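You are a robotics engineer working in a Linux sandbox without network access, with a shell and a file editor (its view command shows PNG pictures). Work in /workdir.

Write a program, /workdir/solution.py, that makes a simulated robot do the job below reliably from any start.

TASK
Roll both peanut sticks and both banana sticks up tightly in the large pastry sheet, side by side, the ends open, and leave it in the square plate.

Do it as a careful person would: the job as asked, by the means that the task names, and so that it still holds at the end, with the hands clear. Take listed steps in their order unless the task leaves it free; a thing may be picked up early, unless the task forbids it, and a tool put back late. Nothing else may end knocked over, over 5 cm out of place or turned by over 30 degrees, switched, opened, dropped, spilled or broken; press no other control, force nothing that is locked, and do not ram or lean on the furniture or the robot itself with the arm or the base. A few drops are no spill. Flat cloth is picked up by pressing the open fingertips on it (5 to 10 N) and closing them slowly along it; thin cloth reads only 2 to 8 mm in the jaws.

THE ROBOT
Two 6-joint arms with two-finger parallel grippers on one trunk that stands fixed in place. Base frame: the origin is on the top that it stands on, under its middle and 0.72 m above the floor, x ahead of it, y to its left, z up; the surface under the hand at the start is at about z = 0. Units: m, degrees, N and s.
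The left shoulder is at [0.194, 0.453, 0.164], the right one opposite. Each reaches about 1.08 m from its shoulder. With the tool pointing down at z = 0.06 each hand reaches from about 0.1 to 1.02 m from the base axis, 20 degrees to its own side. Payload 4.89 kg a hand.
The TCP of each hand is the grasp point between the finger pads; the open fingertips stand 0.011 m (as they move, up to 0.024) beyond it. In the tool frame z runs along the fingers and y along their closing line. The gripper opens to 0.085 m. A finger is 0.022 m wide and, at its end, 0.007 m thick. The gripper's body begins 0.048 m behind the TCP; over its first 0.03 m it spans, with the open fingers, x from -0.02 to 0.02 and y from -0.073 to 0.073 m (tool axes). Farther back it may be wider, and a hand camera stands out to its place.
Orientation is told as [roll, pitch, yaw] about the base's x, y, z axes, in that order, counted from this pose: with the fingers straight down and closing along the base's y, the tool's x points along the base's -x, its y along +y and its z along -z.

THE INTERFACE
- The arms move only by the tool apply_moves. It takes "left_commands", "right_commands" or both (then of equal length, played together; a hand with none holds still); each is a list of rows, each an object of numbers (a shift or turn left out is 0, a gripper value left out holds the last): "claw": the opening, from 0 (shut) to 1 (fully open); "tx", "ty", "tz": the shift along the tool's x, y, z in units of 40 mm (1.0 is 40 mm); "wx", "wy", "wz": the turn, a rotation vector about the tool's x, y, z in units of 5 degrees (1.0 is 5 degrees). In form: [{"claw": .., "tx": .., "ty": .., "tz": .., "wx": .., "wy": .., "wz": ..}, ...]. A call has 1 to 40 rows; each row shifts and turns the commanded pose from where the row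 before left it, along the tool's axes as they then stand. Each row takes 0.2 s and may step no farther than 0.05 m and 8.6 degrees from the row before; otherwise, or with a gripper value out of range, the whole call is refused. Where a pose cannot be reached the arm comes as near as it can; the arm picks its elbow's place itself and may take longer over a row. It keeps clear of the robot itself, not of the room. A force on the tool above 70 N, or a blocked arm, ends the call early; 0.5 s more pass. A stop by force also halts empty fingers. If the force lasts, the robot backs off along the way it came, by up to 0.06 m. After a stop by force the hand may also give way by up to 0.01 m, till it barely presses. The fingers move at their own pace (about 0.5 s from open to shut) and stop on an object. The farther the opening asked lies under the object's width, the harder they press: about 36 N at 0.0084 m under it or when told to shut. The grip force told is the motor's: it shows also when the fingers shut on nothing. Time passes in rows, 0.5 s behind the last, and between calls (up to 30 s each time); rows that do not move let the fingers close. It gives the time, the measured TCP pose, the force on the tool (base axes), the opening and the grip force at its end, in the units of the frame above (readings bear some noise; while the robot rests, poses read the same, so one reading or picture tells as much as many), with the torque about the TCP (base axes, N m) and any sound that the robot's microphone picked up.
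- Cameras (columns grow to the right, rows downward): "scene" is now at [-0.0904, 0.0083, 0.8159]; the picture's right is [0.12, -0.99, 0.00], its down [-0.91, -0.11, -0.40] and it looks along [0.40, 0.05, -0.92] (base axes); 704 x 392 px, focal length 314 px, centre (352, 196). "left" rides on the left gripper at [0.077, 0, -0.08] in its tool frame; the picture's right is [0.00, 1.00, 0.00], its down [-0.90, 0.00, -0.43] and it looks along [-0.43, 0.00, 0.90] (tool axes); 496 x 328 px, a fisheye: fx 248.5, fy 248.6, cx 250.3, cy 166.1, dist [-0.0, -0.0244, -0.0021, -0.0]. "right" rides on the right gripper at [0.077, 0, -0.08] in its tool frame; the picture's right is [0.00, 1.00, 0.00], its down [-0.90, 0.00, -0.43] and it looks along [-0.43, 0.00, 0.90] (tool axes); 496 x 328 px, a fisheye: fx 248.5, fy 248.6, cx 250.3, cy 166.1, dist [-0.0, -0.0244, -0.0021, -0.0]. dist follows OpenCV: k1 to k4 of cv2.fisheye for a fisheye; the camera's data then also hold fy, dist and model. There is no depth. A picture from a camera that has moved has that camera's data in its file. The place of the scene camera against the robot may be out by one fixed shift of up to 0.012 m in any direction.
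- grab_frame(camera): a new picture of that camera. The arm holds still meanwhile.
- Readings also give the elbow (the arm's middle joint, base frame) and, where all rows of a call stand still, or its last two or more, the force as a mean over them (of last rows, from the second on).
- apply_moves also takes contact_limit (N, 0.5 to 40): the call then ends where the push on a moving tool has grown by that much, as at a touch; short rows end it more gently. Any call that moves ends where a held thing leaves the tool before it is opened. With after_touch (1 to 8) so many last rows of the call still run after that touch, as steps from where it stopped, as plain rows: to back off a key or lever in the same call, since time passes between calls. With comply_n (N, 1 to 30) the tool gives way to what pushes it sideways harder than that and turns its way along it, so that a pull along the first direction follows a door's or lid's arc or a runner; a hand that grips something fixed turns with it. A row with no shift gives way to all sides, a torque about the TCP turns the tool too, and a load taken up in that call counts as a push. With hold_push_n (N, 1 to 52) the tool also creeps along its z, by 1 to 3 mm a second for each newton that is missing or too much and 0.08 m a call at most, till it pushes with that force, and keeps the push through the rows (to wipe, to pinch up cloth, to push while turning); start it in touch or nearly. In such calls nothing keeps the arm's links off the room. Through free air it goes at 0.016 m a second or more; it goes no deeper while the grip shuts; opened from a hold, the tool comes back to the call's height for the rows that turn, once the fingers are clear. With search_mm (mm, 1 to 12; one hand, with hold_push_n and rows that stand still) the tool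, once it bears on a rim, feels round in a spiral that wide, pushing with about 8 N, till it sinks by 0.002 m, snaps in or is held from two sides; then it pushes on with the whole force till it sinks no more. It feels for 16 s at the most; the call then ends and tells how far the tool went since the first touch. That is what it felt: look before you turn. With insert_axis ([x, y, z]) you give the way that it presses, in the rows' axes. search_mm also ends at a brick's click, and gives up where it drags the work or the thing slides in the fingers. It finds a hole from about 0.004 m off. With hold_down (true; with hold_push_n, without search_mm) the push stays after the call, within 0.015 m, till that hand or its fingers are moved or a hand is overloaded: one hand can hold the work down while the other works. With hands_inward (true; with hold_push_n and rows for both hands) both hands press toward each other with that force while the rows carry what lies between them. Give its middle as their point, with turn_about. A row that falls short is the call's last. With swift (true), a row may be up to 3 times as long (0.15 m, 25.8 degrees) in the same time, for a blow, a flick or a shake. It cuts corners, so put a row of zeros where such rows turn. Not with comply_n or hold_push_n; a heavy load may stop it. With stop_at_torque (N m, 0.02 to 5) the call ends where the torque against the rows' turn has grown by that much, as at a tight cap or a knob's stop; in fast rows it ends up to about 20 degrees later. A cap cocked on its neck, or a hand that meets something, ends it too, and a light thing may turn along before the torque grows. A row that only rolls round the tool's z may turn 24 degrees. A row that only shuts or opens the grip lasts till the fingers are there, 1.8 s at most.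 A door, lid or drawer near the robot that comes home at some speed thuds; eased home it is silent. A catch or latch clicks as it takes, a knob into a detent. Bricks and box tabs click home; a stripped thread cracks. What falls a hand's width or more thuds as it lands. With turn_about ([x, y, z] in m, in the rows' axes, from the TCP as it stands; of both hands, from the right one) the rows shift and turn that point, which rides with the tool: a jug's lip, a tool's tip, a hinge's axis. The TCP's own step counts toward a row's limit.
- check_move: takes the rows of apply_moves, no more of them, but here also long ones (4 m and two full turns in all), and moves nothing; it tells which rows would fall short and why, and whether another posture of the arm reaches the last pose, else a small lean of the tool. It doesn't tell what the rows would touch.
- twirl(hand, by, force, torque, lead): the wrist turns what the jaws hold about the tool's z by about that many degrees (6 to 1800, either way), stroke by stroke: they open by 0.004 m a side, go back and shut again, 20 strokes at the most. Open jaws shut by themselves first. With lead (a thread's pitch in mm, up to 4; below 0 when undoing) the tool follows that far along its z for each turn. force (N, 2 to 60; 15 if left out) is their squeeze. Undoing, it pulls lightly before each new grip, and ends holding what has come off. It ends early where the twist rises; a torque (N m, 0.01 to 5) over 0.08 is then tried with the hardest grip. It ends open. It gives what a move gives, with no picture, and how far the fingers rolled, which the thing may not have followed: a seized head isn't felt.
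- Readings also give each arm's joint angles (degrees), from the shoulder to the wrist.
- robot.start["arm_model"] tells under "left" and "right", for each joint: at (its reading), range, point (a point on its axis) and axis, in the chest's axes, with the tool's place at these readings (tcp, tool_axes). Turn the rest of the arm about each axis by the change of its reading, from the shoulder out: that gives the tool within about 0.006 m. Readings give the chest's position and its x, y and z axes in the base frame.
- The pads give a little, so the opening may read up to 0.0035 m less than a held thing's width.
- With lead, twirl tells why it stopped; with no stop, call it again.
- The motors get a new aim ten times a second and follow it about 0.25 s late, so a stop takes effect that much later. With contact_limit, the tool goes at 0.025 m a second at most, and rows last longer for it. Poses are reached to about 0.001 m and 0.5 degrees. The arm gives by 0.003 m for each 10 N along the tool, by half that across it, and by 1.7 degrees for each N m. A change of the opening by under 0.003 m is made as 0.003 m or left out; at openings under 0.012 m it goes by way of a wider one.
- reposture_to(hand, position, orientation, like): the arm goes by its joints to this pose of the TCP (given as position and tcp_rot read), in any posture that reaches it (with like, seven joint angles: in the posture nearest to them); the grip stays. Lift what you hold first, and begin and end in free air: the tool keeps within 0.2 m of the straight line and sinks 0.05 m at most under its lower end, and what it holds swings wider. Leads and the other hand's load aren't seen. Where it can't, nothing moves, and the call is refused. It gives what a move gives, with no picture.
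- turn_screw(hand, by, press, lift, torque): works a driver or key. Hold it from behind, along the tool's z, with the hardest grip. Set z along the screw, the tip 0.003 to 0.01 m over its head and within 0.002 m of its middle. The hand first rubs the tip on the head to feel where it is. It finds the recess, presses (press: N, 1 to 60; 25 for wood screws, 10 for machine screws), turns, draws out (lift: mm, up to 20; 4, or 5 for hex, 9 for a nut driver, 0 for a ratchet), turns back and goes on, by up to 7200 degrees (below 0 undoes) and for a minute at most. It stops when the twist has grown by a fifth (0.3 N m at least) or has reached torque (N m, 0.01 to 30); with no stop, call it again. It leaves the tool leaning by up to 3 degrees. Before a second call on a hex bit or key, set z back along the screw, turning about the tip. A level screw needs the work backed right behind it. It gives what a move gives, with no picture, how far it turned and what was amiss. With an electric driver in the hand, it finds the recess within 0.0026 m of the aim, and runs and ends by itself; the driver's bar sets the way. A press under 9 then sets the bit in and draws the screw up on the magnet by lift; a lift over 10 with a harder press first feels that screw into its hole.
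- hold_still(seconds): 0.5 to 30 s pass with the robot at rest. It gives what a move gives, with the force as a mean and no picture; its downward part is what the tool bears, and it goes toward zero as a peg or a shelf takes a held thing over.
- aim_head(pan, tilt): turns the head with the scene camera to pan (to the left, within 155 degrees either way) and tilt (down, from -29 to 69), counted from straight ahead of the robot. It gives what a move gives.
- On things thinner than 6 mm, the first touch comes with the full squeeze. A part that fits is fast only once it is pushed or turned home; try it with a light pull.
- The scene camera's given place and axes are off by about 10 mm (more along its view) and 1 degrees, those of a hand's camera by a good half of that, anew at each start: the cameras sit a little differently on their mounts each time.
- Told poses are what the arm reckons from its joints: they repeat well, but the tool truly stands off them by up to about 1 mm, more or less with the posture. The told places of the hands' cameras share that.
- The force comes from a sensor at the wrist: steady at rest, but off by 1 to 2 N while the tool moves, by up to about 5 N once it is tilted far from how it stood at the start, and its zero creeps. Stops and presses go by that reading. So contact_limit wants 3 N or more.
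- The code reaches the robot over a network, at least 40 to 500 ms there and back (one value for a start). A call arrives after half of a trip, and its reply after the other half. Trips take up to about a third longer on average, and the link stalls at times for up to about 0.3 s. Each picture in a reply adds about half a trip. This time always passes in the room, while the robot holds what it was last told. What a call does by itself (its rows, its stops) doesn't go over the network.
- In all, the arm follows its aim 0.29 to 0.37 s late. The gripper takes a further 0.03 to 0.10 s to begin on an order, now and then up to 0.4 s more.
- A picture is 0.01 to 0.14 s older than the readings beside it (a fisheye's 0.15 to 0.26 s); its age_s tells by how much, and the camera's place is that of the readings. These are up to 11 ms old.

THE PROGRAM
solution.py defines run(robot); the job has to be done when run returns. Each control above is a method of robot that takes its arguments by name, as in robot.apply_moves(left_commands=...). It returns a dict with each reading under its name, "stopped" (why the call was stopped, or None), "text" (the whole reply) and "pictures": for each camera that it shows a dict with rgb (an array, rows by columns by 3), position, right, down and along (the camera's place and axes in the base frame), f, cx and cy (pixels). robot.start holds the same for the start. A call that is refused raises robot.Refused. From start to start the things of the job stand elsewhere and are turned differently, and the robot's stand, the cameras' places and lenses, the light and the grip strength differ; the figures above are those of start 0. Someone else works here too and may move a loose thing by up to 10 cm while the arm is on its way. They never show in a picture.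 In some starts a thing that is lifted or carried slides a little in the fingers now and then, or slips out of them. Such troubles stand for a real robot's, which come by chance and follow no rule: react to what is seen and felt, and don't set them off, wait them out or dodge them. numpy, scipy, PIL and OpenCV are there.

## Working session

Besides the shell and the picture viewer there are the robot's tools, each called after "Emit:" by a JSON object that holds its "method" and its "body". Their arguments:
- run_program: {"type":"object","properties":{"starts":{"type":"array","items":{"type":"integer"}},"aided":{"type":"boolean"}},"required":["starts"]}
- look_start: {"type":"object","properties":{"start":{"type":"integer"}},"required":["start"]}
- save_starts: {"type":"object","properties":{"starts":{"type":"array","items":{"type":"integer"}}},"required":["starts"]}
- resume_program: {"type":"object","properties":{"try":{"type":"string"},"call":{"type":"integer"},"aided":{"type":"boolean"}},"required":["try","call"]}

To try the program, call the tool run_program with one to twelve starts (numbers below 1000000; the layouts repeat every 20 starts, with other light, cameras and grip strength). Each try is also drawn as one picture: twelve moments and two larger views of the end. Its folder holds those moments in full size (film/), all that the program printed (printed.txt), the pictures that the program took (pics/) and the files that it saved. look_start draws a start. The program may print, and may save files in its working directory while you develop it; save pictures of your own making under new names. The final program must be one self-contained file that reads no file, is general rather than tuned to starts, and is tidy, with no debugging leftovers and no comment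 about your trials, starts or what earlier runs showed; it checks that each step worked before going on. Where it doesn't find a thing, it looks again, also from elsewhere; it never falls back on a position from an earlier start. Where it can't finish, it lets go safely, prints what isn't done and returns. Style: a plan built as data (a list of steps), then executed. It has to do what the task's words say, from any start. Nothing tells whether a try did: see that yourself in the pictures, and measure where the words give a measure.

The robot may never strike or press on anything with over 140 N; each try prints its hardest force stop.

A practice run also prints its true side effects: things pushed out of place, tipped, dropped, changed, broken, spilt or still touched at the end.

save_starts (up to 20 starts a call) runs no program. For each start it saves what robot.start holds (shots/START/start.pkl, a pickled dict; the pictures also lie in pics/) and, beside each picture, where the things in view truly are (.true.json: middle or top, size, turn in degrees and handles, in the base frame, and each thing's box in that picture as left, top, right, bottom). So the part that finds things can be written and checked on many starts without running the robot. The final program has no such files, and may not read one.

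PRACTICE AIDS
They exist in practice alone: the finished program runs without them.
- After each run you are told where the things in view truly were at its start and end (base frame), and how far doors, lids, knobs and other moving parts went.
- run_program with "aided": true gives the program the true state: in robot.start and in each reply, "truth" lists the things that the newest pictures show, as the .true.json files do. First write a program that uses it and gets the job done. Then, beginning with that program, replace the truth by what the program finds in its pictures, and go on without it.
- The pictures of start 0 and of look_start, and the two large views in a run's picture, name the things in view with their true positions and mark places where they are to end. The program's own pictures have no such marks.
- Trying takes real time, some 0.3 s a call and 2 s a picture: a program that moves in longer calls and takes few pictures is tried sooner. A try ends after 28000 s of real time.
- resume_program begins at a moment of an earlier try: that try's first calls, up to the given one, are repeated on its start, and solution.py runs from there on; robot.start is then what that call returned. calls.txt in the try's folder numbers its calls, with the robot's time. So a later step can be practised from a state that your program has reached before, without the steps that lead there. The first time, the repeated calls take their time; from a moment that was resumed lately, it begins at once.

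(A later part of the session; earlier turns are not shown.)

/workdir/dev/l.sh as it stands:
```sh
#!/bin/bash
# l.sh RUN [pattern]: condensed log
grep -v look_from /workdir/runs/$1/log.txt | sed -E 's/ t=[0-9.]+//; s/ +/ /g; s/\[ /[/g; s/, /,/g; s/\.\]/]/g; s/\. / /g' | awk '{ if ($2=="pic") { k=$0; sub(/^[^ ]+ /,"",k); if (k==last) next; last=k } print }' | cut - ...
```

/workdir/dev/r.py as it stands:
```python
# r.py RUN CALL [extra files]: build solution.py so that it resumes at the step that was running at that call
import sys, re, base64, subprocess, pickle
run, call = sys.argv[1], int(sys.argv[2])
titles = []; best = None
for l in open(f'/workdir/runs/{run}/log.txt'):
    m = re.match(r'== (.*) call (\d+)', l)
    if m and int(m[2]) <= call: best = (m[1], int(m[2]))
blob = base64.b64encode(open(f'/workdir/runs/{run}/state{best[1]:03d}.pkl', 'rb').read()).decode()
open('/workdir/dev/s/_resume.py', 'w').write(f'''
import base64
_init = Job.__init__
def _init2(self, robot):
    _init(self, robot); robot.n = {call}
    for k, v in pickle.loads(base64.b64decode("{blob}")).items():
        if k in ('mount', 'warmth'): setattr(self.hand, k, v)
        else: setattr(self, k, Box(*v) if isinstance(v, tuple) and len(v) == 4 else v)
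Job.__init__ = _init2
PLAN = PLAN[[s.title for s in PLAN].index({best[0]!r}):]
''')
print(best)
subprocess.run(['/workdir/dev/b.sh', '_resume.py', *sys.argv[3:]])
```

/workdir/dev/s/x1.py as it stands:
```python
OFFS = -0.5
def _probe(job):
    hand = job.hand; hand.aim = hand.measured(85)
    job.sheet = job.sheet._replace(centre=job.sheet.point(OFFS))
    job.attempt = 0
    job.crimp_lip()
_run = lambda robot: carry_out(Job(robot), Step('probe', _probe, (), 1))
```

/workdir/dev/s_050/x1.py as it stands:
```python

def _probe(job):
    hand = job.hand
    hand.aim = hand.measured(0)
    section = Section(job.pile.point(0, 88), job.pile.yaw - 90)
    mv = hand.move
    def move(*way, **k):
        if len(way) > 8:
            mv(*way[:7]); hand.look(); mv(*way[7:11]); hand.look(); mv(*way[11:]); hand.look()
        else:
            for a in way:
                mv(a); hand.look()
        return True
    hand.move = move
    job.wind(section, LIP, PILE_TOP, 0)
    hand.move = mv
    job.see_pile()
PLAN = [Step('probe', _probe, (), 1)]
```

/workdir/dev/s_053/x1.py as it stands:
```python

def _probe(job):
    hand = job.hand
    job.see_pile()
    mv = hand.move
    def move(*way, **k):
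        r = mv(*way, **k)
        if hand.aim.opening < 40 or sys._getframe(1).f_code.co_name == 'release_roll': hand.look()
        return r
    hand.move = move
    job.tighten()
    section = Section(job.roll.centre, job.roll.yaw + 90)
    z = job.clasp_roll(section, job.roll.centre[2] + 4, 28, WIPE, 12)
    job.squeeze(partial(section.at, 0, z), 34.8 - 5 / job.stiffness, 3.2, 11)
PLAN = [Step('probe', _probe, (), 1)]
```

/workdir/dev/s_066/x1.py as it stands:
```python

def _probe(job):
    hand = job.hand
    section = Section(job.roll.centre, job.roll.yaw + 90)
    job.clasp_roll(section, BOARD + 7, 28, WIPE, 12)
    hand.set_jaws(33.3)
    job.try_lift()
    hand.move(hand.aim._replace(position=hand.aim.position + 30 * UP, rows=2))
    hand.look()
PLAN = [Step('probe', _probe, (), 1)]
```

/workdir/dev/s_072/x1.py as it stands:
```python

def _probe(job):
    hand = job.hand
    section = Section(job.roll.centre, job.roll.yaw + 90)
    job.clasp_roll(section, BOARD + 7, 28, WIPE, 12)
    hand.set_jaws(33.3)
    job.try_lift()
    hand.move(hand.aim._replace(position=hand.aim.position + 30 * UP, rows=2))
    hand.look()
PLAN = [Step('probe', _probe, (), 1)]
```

Emit:
{"method": "resume_program", "body": {"try": "066_start503", "call": 42}}

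```text
start 503: the program ran to its end; ended at 75 s after 7 calls; force stops 0; side effects: none; picture: runs/076_start503/film.png
truly, at the start (base frame, m): plate top [0.48, -0.201, 0.004], turned 90.0 degrees; large pastry sheet middle [0.25, 0.001, 0.008], its own corners [[0.15, 0.062, 0.008], [0.152, -0.063, 0.008], [0.35, -0.06, 0.008], [0.348, 0.065, 0.008]], 100% lying open; peanut stick middle [0.235, 0.275, 0.012], turned 3.0 degrees; peanut stick middle [0.237, 0.234, 0.012], turned 3.0 degrees; banana stick middle [0.24, 0.193, 0.012], turned 3.0 degrees; banana stick middle [0.242, 0.152, 0.012], turned 3.0 degrees; wide bowl middle [0.462, 0.023, 0.041], turned 90.0 degrees; pastry wrapper middle [0.462, 0.014, 0.01], its own corners [[0.491, 0.004, 0.012], [0.475, 0.04, 0.008], [0.436, 0.027, 0.006], [0.453, -0.016, 0.01]], 100% lying open; pastry wrapper middle [0.483, 0.01, 0.011], its own corners [[0.51, -0.009, 0.022], [0.496, 0.035, 0.009], [0.455, 0.027, 0.008], [0.466, -0.011, 0.01]], 100% lying open; pastry wrapper middle [0.469, 0.016, 0.01], its own corners [[0.505, 0.012, 0.014], [0.477, 0.047, 0.006], [0.435, 0.021, 0.006], [0.457, -0.016, 0.01]], 100% lying open; pastry wrapper middle [0.498, 0.038, 0.01], its own corners [[0.517, 0.018, 0.02], [0.508, 0.061, 0.027], [0.481, 0.057, 0.004], [0.481, 0.012, 0.004]], 93% lying open; pastry wrapper middle [0.48, 0.016, 0.009], its own corners [[0.514, -0.002, 0.023], [0.493, 0.041, 0.008], [0.448, 0.034, 0.006], [0.462, -0.008, 0.008]], 100% lying open; pastry wrapper middle [0.462, 0.018, 0.009], its own corners [[0.487, 0.001, 0.011], [0.484, 0.044, 0.006], [0.439, 0.032, 0.006], [0.437, -0.007, 0.006]], 100% lying open; pastry wrapper middle [0.484, 0.023, 0.008], its own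 corners [[0.517, 0.007, 0.022], [0.499, 0.046, 0.011], [0.452, 0.038, 0.006], [0.464, -0.001, 0.008]], 100% lying open; pastry wrapper middle [0.466, 0.003, 0.009], its own corners [[0.494, -0.014, 0.015], [0.487, 0.025, 0.008], [0.439, 0.019, 0.005], [0.443, -0.019, 0.01]], 100% lying open; pastry wrapper middle [0.481, 0.027, 0.007], its own corners [[0.516, 0.016, 0.02], [0.495, 0.056, 0.012], [0.445, 0.035, 0.005], [0.463, 0.0, 0.008]], 100% lying open
truly, at the end (base frame, m): plate top [0.48, -0.201, 0.004], turned 90.0 degrees; large pastry sheet middle [0.251, -0.009, 0.01], its own corners [[0.195, -0.108, 0.014], [0.312, -0.104, 0.016], [0.311, 0.089, 0.008], [0.186, 0.087, 0.008]], 97% lying open; peanut stick middle [0.235, 0.275, 0.012], turned 3.0 degrees; peanut stick middle [0.237, 0.234, 0.012], turned 3.0 degrees; banana stick middle [0.24, 0.193, 0.012], turned 3.0 degrees; banana stick middle [0.242, 0.152, 0.012], turned 3.0 degrees; rolling board middle [0.25, 0.001, 0.004], turned -89.0 degrees; wide bowl middle [0.462, 0.023, 0.041], turned 90.0 degrees; pastry wrapper middle [0.462, 0.014, 0.01], its own corners [[0.491, 0.004, 0.012], [0.475, 0.04, 0.008], [0.436, 0.027, 0.006], [0.453, -0.016, 0.01]], 100% lying open; pastry wrapper middle [0.469, 0.016, 0.01], its own corners [[0.505, 0.012, 0.014], [0.477, 0.047, 0.006], [0.435, 0.021, 0.006], [0.457, -0.016, 0.01]], 100% lying open; pastry wrapper middle [0.48, 0.016, 0.009], its own corners [[0.514, -0.002, 0.023], [0.493, 0.041, 0.008], [0.448, 0.034, 0.006], [0.462, -0.008, 0.008]], 100% lying open; pastry wrapper middle [0.483, 0.01, 0.011], its own corners [[0.51, -0.009, 0.022], [0.496, 0.035, 0.009], [0.455, 0.027, 0.008], [0.466, -0.011, 0.01]], 100% lying open; pastry wrapper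 middle [0.481, 0.027, 0.007], its own corners [[0.516, 0.016, 0.02], [0.495, 0.056, 0.012], [0.445, 0.035, 0.005], [0.463, 0.0, 0.008]], 100% lying open; pastry wrapper middle [0.484, 0.023, 0.008], its own corners [[0.517, 0.007, 0.022], [0.499, 0.046, 0.011], [0.452, 0.038, 0.006], [0.464, -0.001, 0.008]], 100% lying open; pastry wrapper middle [0.498, 0.038, 0.01], its own corners [[0.517, 0.018, 0.02], [0.508, 0.061, 0.027], [0.481, 0.057, 0.004], [0.481, 0.012, 0.004]], 93% lying open; filling tray middle [0.239, 0.213, 0.006], turned -87.0 degrees
```

```bash
cd /workdir; r=$(ls runs | tail -1); dev/l.sh $r 140 | grep "scoop\|seen\|!!\|Error"; sed -i 's/^OFFS.*/OFFS = -0.5/' dev/s/x1.py; python3 dev/r.py 066_start503 42 x1.py
```

```text
[43] scoop l7 p=[253.4 -110.9 34.2] r=[19.9,0.0,1.0] F=[-0.1,-0.7,0.1] w=21.6 g=0.0 
[44] scoop l14 p=[253.3 -110.5 35.9] r=[35.1,-0.2,1.1] F=[-0.4,-0.9,-0.8] w=1.2 g=36.5 
 seen the sheet [B(250.1,0.8,8 y0.7 202.4x199.1) B(251.3,-3.4,8 y271.0 180.9x122.5) True]
1324 ../../solution.py
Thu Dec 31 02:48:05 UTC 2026
('crimp a lip into the hanging end', 42)
```

Emit:
{"method": "resume_program", "body": {"try": "066_start503", "call": 42}}

```text
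start 503: the program ran to its end; ended at 75 s after 7 calls; force stops 0; side effects: none; picture: runs/077_start503/film.png
truly, at the start (base frame, m): plate top [0.48, -0.201, 0.004], turned 90.0 degrees; large pastry sheet middle [0.25, 0.001, 0.008], its own corners [[0.15, 0.062, 0.008], [0.152, -0.063, 0.008], [0.35, -0.06, 0.008], [0.348, 0.065, 0.008]], 100% lying open; peanut stick middle [0.235, 0.275, 0.012], turned 3.0 degrees; peanut stick middle [0.237, 0.234, 0.012], turned 3.0 degrees; banana stick middle [0.24, 0.193, 0.012], turned 3.0 degrees; banana stick middle [0.242, 0.152, 0.012], turned 3.0 degrees; wide bowl middle [0.462, 0.023, 0.041], turned 90.0 degrees; pastry wrapper middle [0.462, 0.014, 0.01], its own corners [[0.491, 0.004, 0.012], [0.475, 0.04, 0.008], [0.436, 0.027, 0.006], [0.453, -0.016, 0.01]], 100% lying open; pastry wrapper middle [0.483, 0.01, 0.011], its own corners [[0.51, -0.009, 0.022], [0.496, 0.035, 0.009], [0.455, 0.027, 0.008], [0.466, -0.011, 0.01]], 100% lying open; pastry wrapper middle [0.469, 0.016, 0.01], its own corners [[0.505, 0.012, 0.014], [0.477, 0.047, 0.006], [0.435, 0.021, 0.006], [0.457, -0.016, 0.01]], 100% lying open; pastry wrapper middle [0.498, 0.038, 0.01], its own corners [[0.517, 0.018, 0.02], [0.508, 0.061, 0.027], [0.481, 0.057, 0.004], [0.481, 0.012, 0.004]], 93% lying open; pastry wrapper middle [0.48, 0.016, 0.009], its own corners [[0.514, -0.002, 0.023], [0.493, 0.041, 0.008], [0.448, 0.034, 0.006], [0.462, -0.008, 0.008]], 100% lying open; pastry wrapper middle [0.462, 0.018, 0.009], its own corners [[0.487, 0.001, 0.011], [0.484, 0.044, 0.006], [0.439, 0.032, 0.006], [0.437, -0.007, 0.006]], 100% lying open; pastry wrapper middle [0.484, 0.023, 0.008], its own corners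 [[0.517, 0.007, 0.022], [0.499, 0.046, 0.011], [0.452, 0.038, 0.006], [0.464, -0.001, 0.008]], 100% lying open; pastry wrapper middle [0.466, 0.003, 0.009], its own corners [[0.494, -0.014, 0.015], [0.487, 0.025, 0.008], [0.439, 0.019, 0.005], [0.443, -0.019, 0.01]], 100% lying open; pastry wrapper middle [0.481, 0.027, 0.007], its own corners [[0.516, 0.016, 0.02], [0.495, 0.056, 0.012], [0.445, 0.035, 0.005], [0.463, 0.0, 0.008]], 100% lying open
truly, at the end (base frame, m): plate top [0.48, -0.201, 0.004], turned 90.0 degrees; large pastry sheet middle [0.251, -0.009, 0.01], its own corners [[0.195, -0.109, 0.015], [0.301, -0.097, 0.038], [0.311, 0.09, 0.008], [0.186, 0.087, 0.008]], 96% lying open; peanut stick middle [0.235, 0.275, 0.012], turned 3.0 degrees; peanut stick middle [0.237, 0.234, 0.012], turned 3.0 degrees; banana stick middle [0.24, 0.193, 0.012], turned 3.0 degrees; banana stick middle [0.242, 0.152, 0.012], turned 3.0 degrees; rolling board middle [0.25, 0.001, 0.004], turned -89.0 degrees; wide bowl middle [0.462, 0.023, 0.041], turned 90.0 degrees; pastry wrapper middle [0.462, 0.014, 0.01], its own corners [[0.491, 0.004, 0.012], [0.475, 0.04, 0.008], [0.436, 0.027, 0.006], [0.453, -0.016, 0.01]], 100% lying open; pastry wrapper middle [0.469, 0.016, 0.01], its own corners [[0.505, 0.012, 0.014], [0.477, 0.047, 0.006], [0.435, 0.021, 0.006], [0.457, -0.016, 0.01]], 100% lying open; pastry wrapper middle [0.48, 0.016, 0.009], its own corners [[0.514, -0.002, 0.023], [0.493, 0.041, 0.008], [0.448, 0.034, 0.006], [0.462, -0.008, 0.008]], 100% lying open; pastry wrapper middle [0.483, 0.01, 0.011], its own corners [[0.51, -0.009, 0.022], [0.496, 0.035, 0.009], [0.455, 0.027, 0.008], [0.466, -0.011, 0.01]], 100% lying open; pastry wrapper middle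 [0.481, 0.027, 0.007], its own corners [[0.516, 0.016, 0.02], [0.495, 0.056, 0.012], [0.445, 0.035, 0.005], [0.463, 0.0, 0.008]], 100% lying open; pastry wrapper middle [0.484, 0.023, 0.008], its own corners [[0.517, 0.007, 0.022], [0.499, 0.046, 0.011], [0.452, 0.038, 0.006], [0.464, -0.001, 0.008]], 100% lying open; pastry wrapper middle [0.498, 0.038, 0.01], its own corners [[0.517, 0.018, 0.02], [0.508, 0.061, 0.027], [0.481, 0.057, 0.004], [0.481, 0.012, 0.004]], 93% lying open; filling tray middle [0.239, 0.213, 0.006], turned -87.0 degrees
```

```bash
cd /workdir; r=$(ls runs | tail -1); dev/l.sh $r 140 | grep "scoop\|seen\|!!\|Error"
```

```text
[43] scoop l7 p=[252.9 -115.3 33.9] r=[20.1,0.0,1.1] F=[0.0,-0.7,-0.1] w=21.6 g=0.0 
[44] scoop l14 p=[253.2 -114.9 36.3] r=[35.1,0.0,1.1] F=[-0.4,-0.4,-0.7] w=1.2 g=36.5 
 seen the sheet [B(250.3,0.7,8 y0.7 202.4x199.1) B(251.8,-7.4,8 y271.6 189.0x123.1) True]
```

```bash
cd /workdir; cat dev/b.sh; cat dev/s/d_job.py
```

```text
#!/bin/bash
# b.sh [final]: build solution.py
cd /workdir/dev/s; if [ "$1" = final ]; then cat a_base.py b_vision.py c_hand.py d_job.py; else cat a_base.py b_vision.py c_hand.py d_job.py hook.py "$@"; fi > ../../solution.py
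python3 -m py_compile ../../solution.py && (python3 -m pyflakes ../../solution.py 2>/dev/null; wc -l ../../solution.py; date)


# --------------------------------------------------------------------------------------------- job

# How far the two flaps reach from the pile's middle, whether its top is bare and whether a stick lies beside it.
Wrap = namedtuple('Wrap', 'outer inner bare fallen')


def side_by_side(sticks):
    """The rectangle around two sticks that lie so that one grip takes both, else None."""
    first, second = sticks
    skew = nearest(second.yaw - first.yaw, 0)
    pair = Box((first.centre + second.centre) / 2, nearest(first.yaw + skew / 2, 0), STICK_LENGTH, 0)
    along, across = pair.local(first.centre)
    if abs(skew) > 16 or abs(along) > 4 or abs(across) > 28 or abs(first.centre[2] - second.centre[2]) > 2:
        return None
    return pair._replace(width=2 * abs(across) + STICK_WIDTH + 11 * sin(abs(skew)))


class Job:
    """What is known about the work, and the steps. A step looks, acts and raises Failed if it didn't work."""

    def __init__(self, robot):
        self.robot = robot
        self.hand = Hand(robot, 'left')
        self.attempt = 0
        self.board = self.plate = self.sheet = self.pile = self.roll = self.landing = None
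        self.has_lip = False
        self.stick_places = {}
        self.stiffness = 4.3  # of the jaws in N/mm; measured when they first shut on the sheet

    # ---- looking

    def search(self, what, finder, point, distance, yaw):
        """Look at a point, and again from other sides and from higher up, until the finder succeeds."""
        for aside, swing, farther in ((0, 0, 0), (30, -25, 25), (-30, 20, 25), (0, 0, 110), (0, -70, 110)):
            view = self.hand.look_at(point + aside * heading(yaw + 90), distance + farther, yaw + swing)
            found = view and finder(view)
            if found:
                return found
        raise Failed(f'{what} is not to be seen')

    def scene_views(self):
        """Pictures from the head, each read as it is and as if it had a warm or a cool cast."""
        for pan in (None, 0, 35, -35):
            reply = self.robot.start
            if pan is not None:
                self.robot.aim_head(pan=pan, tilt=60)
                reply = self.robot.grab_frame(camera='scene')
                self.robot.aim_head(**HEAD_ASIDE)
            for warmth in (1.0, 1.2, 0.8):
                yield View(reply['pictures']['scene'], warmth=warmth)

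    def see_sheet(self):
        """Measure the board and the spread sheet, whose lip is counted as if it lay flat. True if a lip shows."""
        def finder(view):
            chart = Chart(view, self.board.centre, BOARD, 260)
            board = find_board(chart, self.board)
            sheet = board and find_sheet(chart, board.centre)
            return sheet and (board, *sheet)

        self.board, sheet, dented = self.search('the sheet', finder, self.board.point(0, -30), 165, self.board.yaw)
        if not (self.has_lip and dented):
            sheet = sheet._replace(yaw=nearest(sheet.yaw, self.sheet.yaw if self.has_lip else self.board.yaw + 60))
        folded = np.clip(SHEET_LENGTH - sheet.length, 0, LIP_LOSS * self.has_lip)
        self.sheet = sheet._replace(centre=sheet.point(folded / 2), length=sheet.length + folded)
        return dented

    def overhang(self, end):
        return -self.board.local(end)[1] - self.board.width / 2

    def from_hanging_end(self):
        return Section(self.sheet.point(-self.sheet.length / 2), self.sheet.yaw)

    def see_sticks(self, kind, near, count=2):
        """So many sticks of a kind, the nearest to a point, from close above them if they lie together."""
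        def on_pile(bar):
            return SHEET + STICK_WIDTH if kind == 'banana' and self.pile and self.pile.outside(bar.centre) < 2 else None

        def finder(view):
            sticks = find_sticks(Chart(view, near, near[2] + STICK_SIGHT, 330), kind, on_pile)
            return len(sticks) >= count and sorted(sticks, key=lambda stick: apart(stick.centre, near))[:count]

        for _ in range(3):
            sticks = self.search(f'a {kind} stick', finder, near, 110, self.board.yaw / 2)
            middle = np.mean([stick.centre for stick in sticks], 0)
            if apart(middle, near) < 25:
                break
            near = middle
        return sticks

    def see_pile(self):
        """How the pastry lies round the pile."""
        def finder(view):
            chart = Chart(view, self.pile.centre, PILE_TOP - 3)
            outline = pastry_outline(chart, self.pile.centre)
            if outline is None:
                return None
            along, across = self.pile.local(outline)
            low, high = np.percentile(across[abs(along) < 25], [10, 90])
            along, across = self.pile.local(chart.places)
            filling = chart.mask('peanut', 'banana') & (abs(along) < 35)
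            fallen = filling & (abs(across) > 22) & (low < across) & (across < high)
            return Wrap(-low, high, filling[(abs(along) < 35) & (abs(across) < 11)].mean() > 0.6, fallen.sum() > 650)

        return self.search('the pastry', finder, self.pile.centre, 140, self.pile.yaw)

    def see_end(self, side):
        """How far from the pile's middle the sheet ends on the lip's side (1) or on the other (-1)."""
        def finder(view):
            outline = pastry_outline(Chart(view, self.pile.centre, BOARD - 1), self.pile.centre)
            along, across = np.zeros((2, 0)) if outline is None else self.pile.local(outline)
            edge = abs(across[(abs(along) < 14) & (side * across > 0)])
            return len(edge) > 10 and np.median(edge[edge > edge.max() - 12])

        return self.search("the sheet's end", finder, self.pile.point(0, 70 * side), 140, self.pile.yaw)

    def see_roll(self):
        """The roll's outline. The middle of its filling counts as known, unless the roll lies elsewhere now."""
        def finder(view):
            return find_roll(Chart(view, near.centre, near.centre[2] + 30, 330), near.centre, 260)

        near = self.roll
        for _ in range(3):
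            roll = self.search('a closed roll', finder, near.centre, 140, nearest(near.yaw, -30))
            ground = BOARD if self.board.outside(roll.centre) < 10 else FLOOR * (self.plate.outside(roll.centre) < 0)
            roll = roll._replace(centre=raised(roll.centre, ground), yaw=nearest(roll.yaw, near.yaw))
            if apart(roll.centre, near.centre) < 25:
                break
            near = roll
        if apart(roll.centre, self.roll.centre) > 15 or abs(roll.yaw - self.roll.yaw) > 12:
            self.roll = roll
        return roll

    def clear_of(self, outline):
        """How far from the roll's middle the near and the far finger pass its outline."""
        if outline.width > OPEN + 15:
            raise Failed('the roll lies too wide open for the jaws')
        offset = self.roll.local(outline.centre)[1]
        return np.clip(outline.width / 2 + 6 + np.array([-offset, offset]), 28, OPEN / 2)

    # ---- handling

    def squeeze(self, opening, forces, narrowest):
        """Close on something until the jaws press within the given forces; returns the opening."""
        hand = self.hand
        hand.set_jaws(opening)
        for _ in range(6):
            if hand.width < narrowest:
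                raise Failed('the jaws close too far')
            if forces[0] <= hand.grip <= forces[1]:
                return opening
            opening += np.clip((hand.grip - np.mean(forces)) / self.stiffness, -1.3, 1.5)
            hand.set_jaws(opening + 5, opening)  # the jaws make no small steps
        raise Failed('the jaws found no gentle hold')

    def shut_on_sheet(self, *way):
        """Follow a way that ends with the jaws shut, and make sure that the sheet is between them."""
        self.hand.move(*way)
        if not self.hand.holds() or self.hand.width > 6:
            raise Failed('the jaws did not get the sheet')
        self.stiffness = np.clip(self.hand.grip / 8.4, 2, 6)

    def try_lift(self):
        """Raise what the jaws hold a little, and set it down again if it slips."""
        held = self.hand.aim
        self.hand.move(held._replace(position=held.position + 8 * UP, rows=2))
        if not self.hand.holds():
            self.hand.move(held._replace(rows=2))
            raise Failed('the fingers slip')

    def descend(self, aim, slack=np.inf):
        """Lower the hand to the aim. A touch within the slack above it ends the way; returns by how much."""
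        if self.hand.move(aim._replace(pace=5.0), contact_limit=9):
            return 0.0
        early = self.hand.aim.position[2] - aim.position[2] + 1.5
        if early > slack:
            raise Failed('something is in the way of the fingers')
        return early

    def shift_sticks(self, kind, count, bundle, goal):
        """Take one stick or a pair, which the jaws push together, and lay it down at the goal."""
        hand, width = self.hand, count * STICK_WIDTH
        wide = min(OPEN, bundle.width + 9)
        nearer = nearest(bundle.yaw, goal.yaw)
        lifted = raised(bundle.centre, max(bundle.centre[2], goal.centre[2]) + 45)
        for yaw, lean in product((nearer, nearest(nearer + 180, -50, 360)), (20, 28, 36, 44)):
            high = corners_at(lifted, yaw, lean, wide)
            over = corners_at(goal.centre + 42 * UP, goal.yaw, lean, wide)
            if hand.reaches(*hand.route(high), corners_at(bundle.centre, yaw, lean, wide), high, over):
                break
        else:
            raise Failed('the sticks are out of reach')
        hand.move(*hand.route(high), corners_at(bundle.centre + 24 * UP, yaw, lean, wide))
        low = bundle.centre + 2.2 * UP
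        low = low + self.descend(corners_at(low, yaw, lean, wide), 9) * UP
        openings = np.linspace(wide - 4, width + 2.5, int((wide - width) / 4.6) + 1)
        hand.move(*(corners_at(low, yaw, lean, opening) for opening in openings))
        opening = self.squeeze(count * STICK_GRIP[kind], (1.5, 6.5), width - 3)
        if hand.width > width + 3:
            raise Failed('the sticks lie askew in the jaws')
        self.try_lift()

        def above_goal(height, opening, **timing):
            return corners_at(goal.centre + height * UP, goal.yaw, lean, opening, **timing)

        hand.move(corners_at(lifted, yaw, lean, opening, pace=15), above_goal(42, opening))
        height = 2.7 + self.descend(above_goal(2.7, opening))
        hand.move(above_goal(height, width + 6, rows=3), above_goal(52, width + 6, pace=15))

    def pair_up(self, kind, sticks):
        """Bring two sticks that lie apart next to each other on the free part of the sheet."""
        section = self.from_hanging_end()
        slots = [Box(section.origin + distance * heading(section.yaw) + SHEET * UP, section.yaw - 90, 0, 0)
                 for distance in (32, 60)]
        sticks = sorted(sticks, key=lambda stick: apart(stick.centre, slots[0].centre))
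        slots.sort(key=lambda slot: -apart(slot.centre, sticks[1].centre))
        for stick, slot in zip(sticks, slots):
            stick, = self.see_sticks(kind, stick.centre, 1)
            self.shift_sticks(kind, 1, stick._replace(width=STICK_WIDTH + 4), slot)
        self.stick_places[kind] = (slots[0].centre + slots[1].centre) / 2

    def drag_sheet(self, point, yaw, shift, angle):
        """Press two fingertips on the sheet at a point, and move and turn it with them."""
        hand, point = self.hand, raised(point, SHEET)
        yaw = nearest(yaw, -45 - angle / 2)
        pose = partial(tips_at, axes=pointing(yaw), opening=50)
        hand.move(*hand.route(pose(point + 45 * UP)), pose(point + 5 * UP, pace=25), pose(point - 1.7 * UP, rows=2))
        start, rows = hand.aim, max(2, abs(angle) / 24)
        hand.move(*(Aim(start.position + shift * part, turn(UP, angle * part) @ start.axes, 50, rows, 3.0)
                    for part in (1 / 3, 2 / 3, 1)), hold_push_n=6)
        hand.move(tips_at(point + shift + 40 * UP, pointing(yaw + angle), 50, pace=20))

    def slide_sheet(self, goal, angle):
        """Move the sheet by its middle to the goal, and turn it."""
        middle, shift = self.sheet.centre, raised(goal - self.sheet.centre, 0)
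        if abs(angle) > 45:  # one turn, about the point that stays in place, does both
            middle, shift = middle + shift / 2 + np.cross(UP, shift) / 2 * cos(angle / 2) / sin(angle / 2), 0 * shift
        lag = np.clip(0.2 * angle, -6.5, 6.5)  # of the sheet behind the fingers
        self.drag_sheet(middle, self.sheet.yaw + 90, shift, angle + lag)
        self.sheet = self.sheet._replace(yaw=self.sheet.yaw + angle)

    def pull_sheet(self, distance):
        """Move the sheet lengthwise by its leading end, so that it does not buckle."""
        lead = self.sheet.point(60 * np.sign(distance))
        self.drag_sheet(lead, self.sheet.yaw, distance * heading(self.sheet.yaw), 0)

    def smooth_sheet(self):
        """Stretch ripples out: one fingertip holds the sheet's middle and the other pulls toward the lip."""
        hand, span = self.hand, 60
        section = Section(self.sheet.point(self.sheet.length / 2 - LIP_LOSS - 17 - span), self.sheet.yaw)
        tips = partial(section.at, 0, finger=-1)
        openings = np.arange(span, min(OPEN, span + SHEET_LENGTH - self.sheet.length + 9), 4)
        hand.move(*hand.route(tips(SHEET + 45, span)), tips(SHEET + 5, span, pace=25), tips(SHEET - 1.7, span, rows=2))
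        hand.move(*(tips(SHEET - 1.7, opening, rows=2) for opening in openings), hold_push_n=6)
        hand.move(tips(SHEET + 40, openings[-1], pace=20))

    def scoop(self, section):
        """Slip one finger under the hanging end, lift it and shut the jaws on it."""
        hand, under = self.hand, partial(section.at, finger=-1)
        hand.move(*hand.route(section.at(5, 70, 22, -10)), under(-6, 30, 22, -20), under(-5, 8, 22, -20, pace=20))
        self.shut_on_sheet(under(-5, 2.3, 22, -20, rows=2), under(1.7, 2.4, 22, -20, rows=3), under(2.8, 5.5, 22, -23),
                           under(5.2, 9.2, 22, -27), under(8.5, 13.5, 22, -31), under(11.5, 16, 22, -35),
                           *(under(12, 16, opening, -35) for opening in (16, 10, 5, 0, 0)))

    def pinch_lip(self, section, z):
        """Shut the upright jaws on the standing lip, with their tips at that height."""
        self.shut_on_sheet(*self.hand.route(section.at(12, 60, 26)), section.at(12, 30, 26), section.at(12, z, 26, rows=3),
                           *(section.at(distance, z, opening)
                             for distance, opening in ((12.5, 18), (13, 11), (14, 5), (LIP, 0), (LIP, 0))))

    def pluck(self, section):
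< truncated lines 278-339 >
...ar its rail and go over it
            y = max(y, 990) if z < 380 else y
            places = [(x, y, z), (x, y, 470)]
        places += [(420, 500, 470 if places else max(z, 260)), (380, 250, 260)]
        self.robot.aim_head(**HEAD_ASIDE)
        right = Hand(self.robot, 'right')
        right.move(Aim(np.array([280, -190, 340]), pointing(-20)),
                   *(Aim([60, -420, 340] + 285 * heading(angle), pointing(-20)) for angle in range(65, 146, 20)))
        self.hand.move(*(Aim(np.array(place, float), pointing(0)) for place in places))

    def survey(self):
        """Find the board and the plate, and calibrate the hand's camera on the board."""
        for view in self.scene_views():
            self.board = spot_board(Chart(view, [380, 0], BOARD, 450))
            self.plate = find_plate(Chart(view, [380, 0], RIM, 450))
            if self.board and self.plate:
                break
        else:
            raise Failed('the board and the plate are not to be seen')
        rough = self.board

        def finder(view):
            view.warmth *= warmth_of(Chart(view, rough.centre, BOARD), rough) or 1
            board = spot_board(Chart(view, rough.centre, BOARD, 260))
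            return board and (board, view.warmth)

        self.hand.warmth = 1.0
        board, self.hand.warmth = self.search('the board', finder, rough.centre, 215, rough.yaw)
        views = []
        for aside, swing, z in ((0, -180, 190), (0, -90, 150), (-55, 0, 170), (55, 0, 200)):
            aim = Aim(raised(board.point(0, aside), z + 15 * self.attempt), pointing(board.yaw + swing))
            if self.hand.reaches(*self.hand.route(aim)):
                views.append(self.hand.look_from(aim))
        result = calibrate(views, board.centre)
        if result is None:
            raise Failed('the views of the board do not agree')
        self.hand.mount, self.board = result

    def find_filling(self):
        """Note roughly where the sticks lie, looking round the board if need be."""
        for azimuth, distance in ((90, 55), (90, 150), (45, 150), (-90, 120), (-45, 150), (0, 100)):
            point = self.board.centre + distance * heading(self.board.yaw + azimuth)
            view = self.hand.look_at(point, 190, self.board.yaw)
            for kind in ('banana', 'peanut') if view else ():
                near = self.stick_places.get('banana', point)  # loose peanuts elsewhere can look like a stick
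                sticks = find_sticks(Chart(view, point, FLOOR + STICK_SIGHT, 330), kind, lambda bar: None)
                sticks = [stick for stick in sticks if kind == 'banana' or apart(stick.centre, near) < 150 + 100 * self.attempt]
                sticks.sort(key=lambda stick: (stick.centre[2] != FLOOR, apart(stick.centre, near)))
                if len(sticks) >= 2:
                    self.stick_places.setdefault(kind, (sticks[0].centre + sticks[1].centre) / 2)
                if kind not in self.stick_places:
                    break
            if len(self.stick_places) == 2:
                return
        raise Failed('the sticks are not all to be seen')

    def lay_sheet(self):
        """Slide the sheet until it lies across the board with a plain end hanging over the right edge."""
        smoothings = 2 * self.has_lip
        for slides in range(9):
            self.see_sheet()
            end = self.sheet.point(-self.sheet.length / 2)
            angle = nearest(self.board.yaw + 90 - self.sheet.yaw, -60, 360)
            excess = self.overhang(end) - OVERHANG
            allowed = 1 if slides < 4 else 1.6
            if abs(angle) > 45:  # in the board's middle, where no corner droops far enough to catch on the edge
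                self.slide_sheet(self.board.centre, angle)
            elif abs(self.board.local(end)[0]) > 14 * allowed or abs(angle) > (4 if self.has_lip else 7) * allowed:
                self.slide_sheet(self.board.point(0, self.board.local(self.sheet.centre)[1]), angle)
            elif smoothings and self.sheet.length < SHEET_LENGTH - 2.5:
                smoothings -= 1
                self.smooth_sheet()
            elif abs(excess) > 2.5 * allowed:
                self.pull_sheet(excess + np.sign(excess))
            else:
                return
        raise Failed('the sheet does not follow the fingers')

    def crimp_lip(self):
        """Fold the hanging end up so that it stays standing and can be gripped from above later."""
        if self.attempt:
            self.lay_sheet()
        if self.has_lip:
            return
        section = self.from_hanging_end()
        self.scoop(section)
        self.hand.move(section.at(14, 17, 0, -18, rows=3), section.at(15, 15, 0, rows=3),
                       section.at(15, BOARD, 0, rows=3), section.at(15, BOARD, 0, rows=2))
        self.hand.move(*(section.at(15, 10, opening) for opening in (0, 10, 26, 26)), section.at(15, 60, 26, rows=3))
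        self.has_lip = self.see_sheet()
        self.sheet = self.sheet._replace(yaw=self.sheet.yaw + 180)
        if not self.has_lip:
            raise Failed('the lip did not stay up')

    def lay_pair(self, kind, layer):
        """Lay both sticks of a kind side by side across the sheet, as the pile's lower or upper layer."""
        if layer == 0:
            if self.attempt:
                self.see_sheet()
            centre = self.sheet.point(self.sheet.length / 2 - INNER_FLAP - STICK_WIDTH)
            self.pile = Box(raised(centre, SHEET), nearest(self.sheet.yaw + 90, 0), STICK_LENGTH, 2 * STICK_WIDTH)
        goal = self.pile._replace(centre=self.pile.centre + layer * STICK_WIDTH * UP)
        for moves in range(3):
            sticks = self.see_sticks(kind, self.stick_places[kind])
            self.stick_places[kind] = (sticks[0].centre + sticks[1].centre) / 2
            pair = side_by_side(sticks)
            if pair is None:
                self.pair_up(kind, sticks)
                continue
            along, across = goal.local(pair.centre)
            if abs(along) < 7 and abs(across) < 4.5 and pair.width < 42 and abs(nearest(pair.yaw - goal.yaw, 0)) < 7:
                return
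            self.shift_sticks(kind, 2, pair, goal)
            self.stick_places[kind] = goal.centre
        raise Failed(f'the {kind} sticks do not lie on the pile yet')

    def press_pile(self, shift=0.0):
        """Press the pile together from both sides, and slide it, and the sheet with it, that far across itself."""
        hand, at, z = self.hand, Section(self.pile.centre, self.pile.yaw + 90).at, SHEET + 2.5
        opening = 2 * STICK_WIDTH - 0.6
        hand.move(*hand.route(at(0, 50, 45)))
        self.descend(at(0, z, 45), 0)
        hand.move(at(0, z, 40), at(0, z, 36))
        hand.move(at(0, z, opening, rows=3))
        width = hand.width
        hand.move(at(shift, z, opening, pace=3.0), at(shift, z, 39, rows=2), at(shift, 60, 39, pace=16))
        self.pile = self.pile._replace(centre=self.pile.point(0, shift))
        if abs(width - 2 * STICK_WIDTH) > 3.5:
            raise Failed('the sticks do not lie close together')

    def wind_inner_flap(self):
        """Take the sheet by its lip and wind that end over the pile."""
        if self.attempt and self.see_pile().fallen:
            self.lay_pair('banana', 1)
            self.press_pile()
        reach = self.see_end(1)
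        if reach < 55:  # it has bunched up beside the pile
            section = Section(self.pile.centre, self.pile.yaw + 90)
            self.release_roll(section, self.clasp_roll(section, SHEET + 3, 24, reach + 5))
        elif self.attempt < 2:
            unfolded = np.clip(INNER_FLAP + STICK_WIDTH, reach, reach + LIP)
            section = Section(self.pile.point(0, unfolded), self.pile.yaw - 90)
            self.pinch_lip(section, SHEET + 2 - 0.7 * self.attempt)
            self.wind(section, LIP, PILE_TOP, 0)
        else:
            section = Section(self.pile.point(0, reach), self.pile.yaw - 90)
            self.pluck(section)
            self.wind(section, 20, PILE_TOP, 0)
        wrap = self.see_pile()
        if wrap.inner > 40 or wrap.fallen or wrap.bare and reach >= 55:
            raise Failed('the inner flap does not lie over the sticks')

    def wind_outer_flap(self):
        """Take the hanging end and wind it round the pile and the inner flap."""
        if self.attempt and self.see_pile().fallen:
            raise Failed('a stick has left the pile')
        reach = self.see_end(-1)
        excess = self.overhang(self.pile.point(0, -reach)) - OVERHANG
        if reach > 85 and abs(excess) > (2 if self.attempt else 4):
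            self.press_pile(excess)
            reach = self.see_end(-1)
        section = Section(self.pile.point(0, -reach), self.pile.yaw + 90)
        if self.overhang(section.origin) > 5 and self.attempt < 3:
            self.scoop(section)
            self.wind(section, 12, PILE_TOP + 1, -35)
        elif reach > 55:
            self.pluck(section)
            self.wind(section, 20, PILE_TOP + 1, 0)
        wrap = self.see_pile()
        if wrap.outer > 36 or wrap.bare or wrap.fallen:
            raise Failed('the outer flap does not lie round the roll')
        self.roll = self.pile._replace(centre=raised(self.pile.centre, BOARD))

    def close_roll(self):
        """Should the inner flap have fallen open meanwhile, wind it on the outside."""
        if self.see_pile().inner > 48:
            self.roll = self.roll._replace(yaw=self.pile.yaw + 180)
            self.wind_inner_flap()

    def tighten(self):
        """Wipe the outer flap down near both ends of the roll, without a squeeze that would push the sticks out."""
        near, far, slack = (*self.clear_of(self.see_roll()), 12) if self.attempt else (31, WIPE, 0)
        for along in (-40, 40):
            section, z = Section(self.roll.point(along), self.roll.yaw + 90), self.roll.centre[2] + 4
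            if self.hand.reaches(*self.hand.route(section.at(-3, 60, 56)), section.at(0, z, 36)):
                self.release_roll(section, self.clasp_roll(section, z, near, far, slack))

    def choose_landing(self):
        """Find a place in the plate's well that keeps clear of what lies there already."""
        def finder(view):
            plate = find_plate(Chart(view, self.plate.centre, RIM, 280))
            return plate and (plate, plate_contents(Chart(view, plate.centre, FLOOR + 5), plate))

        self.plate, contents = self.search('the plate', finder, self.plate.centre, 230, -30)
        centre, yaw = self.plate.centre, -45
        if len(contents):
            yaw = nearest(bearing(contents.mean(0) - centre) + 90, -30)
            gaps = Box(centre, yaw, 0, 0).local(contents)[1]
            centre = centre - np.sign(gaps.mean()) * np.clip(48 - abs(gaps).min(), 0, 16) * heading(yaw + 90)
        self.landing = Box(centre, yaw, 0, 0)

    def in_plate(self, roll):
        return apart(roll.centre, self.plate.centre) < 30

    def carry_roll(self, opening):
        """Carry the roll to its landing place, following the plate if that has been moved, and set it down."""
        hand = self.hand
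        way = [hand.aim._replace(position=hand.aim.position + 40 * UP, rows=3)]
        for z in (60, 150, 60, 150):
            over = Section(self.landing.centre, self.landing.yaw + 90).at(0, z, opening)
            hand.move(*way, over, over)
            way = []
            plate = find_plate(Chart(hand.look(), self.plate.centre, RIM, 300))
            if plate and apart(plate.centre, self.plate.centre) < 15:
                break
            if plate:
                self.landing = self.landing._replace(centre=self.landing.centre + plate.centre - self.plate.centre)
                self.plate = self.plate._replace(centre=plate.centre)
        self.roll = self.landing
        section = Section(self.landing.centre, self.landing.yaw + 90)
        z = FLOOR + ROLL_HOLD - 0.2
        hand.move(section.at(0, 40, opening))
        self.release_roll(section, z + self.descend(section.at(0, z, opening)))

    def serve(self):
        """Clasp the roll in the middle, which also presses the outer flap home, and put it in the plate."""
        outline = self.see_roll()
        if self.in_plate(outline):
            return
        section = Section(self.roll.centre, self.roll.yaw + 90)
        near, far = self.clear_of(outline)
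        self.clasp_roll(section, self.roll.centre[2] + ROLL_HOLD, near, far if self.attempt else WIPE, 12)
        opening = self.squeeze(ROLL_WIDTH - 5.5 / self.stiffness, (2.2, 11), ROLL_WIDTH - 3.5)  # more makes it buckle
        self.try_lift()
        self.carry_roll(opening)
        if not self.in_plate(self.see_roll()):
            raise Failed('the roll does not lie in the plate')

    def inspect(self):
        """Make sure that the roll has stayed closed, and else tighten it again."""
        if self.attempt:
            self.tighten()
        if self.see_roll().width > WIDEST_ROLL:
            raise Failed('the roll has come open')


# -------------------------------------------------------------------------------------------- plan

Step = namedtuple('Step', 'title action arguments attempts')

PLAN = [
    Step('bring the arms into position', Job.take_position, (), 1),
    Step('find the board and the plate', Job.survey, (), 3),
    Step('find the sticks', Job.find_filling, (), 2),
    Step('lay the sheet across the board', Job.lay_sheet, (), 2),
    Step('crimp a lip into the hanging end', Job.crimp_lip, (), 4),
    Step('turn the sheet round', Job.lay_sheet, (), 2),
    Step('lay the peanut sticks on the sheet', Job.lay_pair, ('peanut', 0), 4),
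    Step('lay the banana sticks on them', Job.lay_pair, ('banana', 1), 4),
    Step('press the sticks together', Job.press_pile, (), 2),
    Step('wind the inner flap round the sticks', Job.wind_inner_flap, (), 5),
    Step('wind the outer flap round them', Job.wind_outer_flap, (), 4),
    Step('close the roll on both sides', Job.close_roll, (), 4),
    Step('tighten the roll', Job.tighten, (), 2),
    Step('find room in the plate', Job.choose_landing, (), 2),
    Step('put the roll in the plate', Job.serve, (), 5),
    Step('leave the roll tightly closed', Job.inspect, (), 3),
]


def carry_out(job, step):
    """Try a step until it works; after each failure the hand lets go and rises."""
    for job.attempt in range(step.attempts):
        try:
            step.action(job, *step.arguments)
            return True
        except (Failed, job.robot.Refused) as trouble:
            print(f'Could not {step.title}: {trouble}.')
        try:
            job.let_go()
        except (Failed, job.robot.Refused) as trouble:
            print(f'Could not draw back: {trouble}.')
    return False


def run(robot):
    job = Job(robot)
    for number, step in enumerate(PLAN):
        if not carry_out(job, step):
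            print('Not done: ' + '; '.join(step.title for step in PLAN[number:]) + '.')
            return
    print('The roll lies in the plate.')
```

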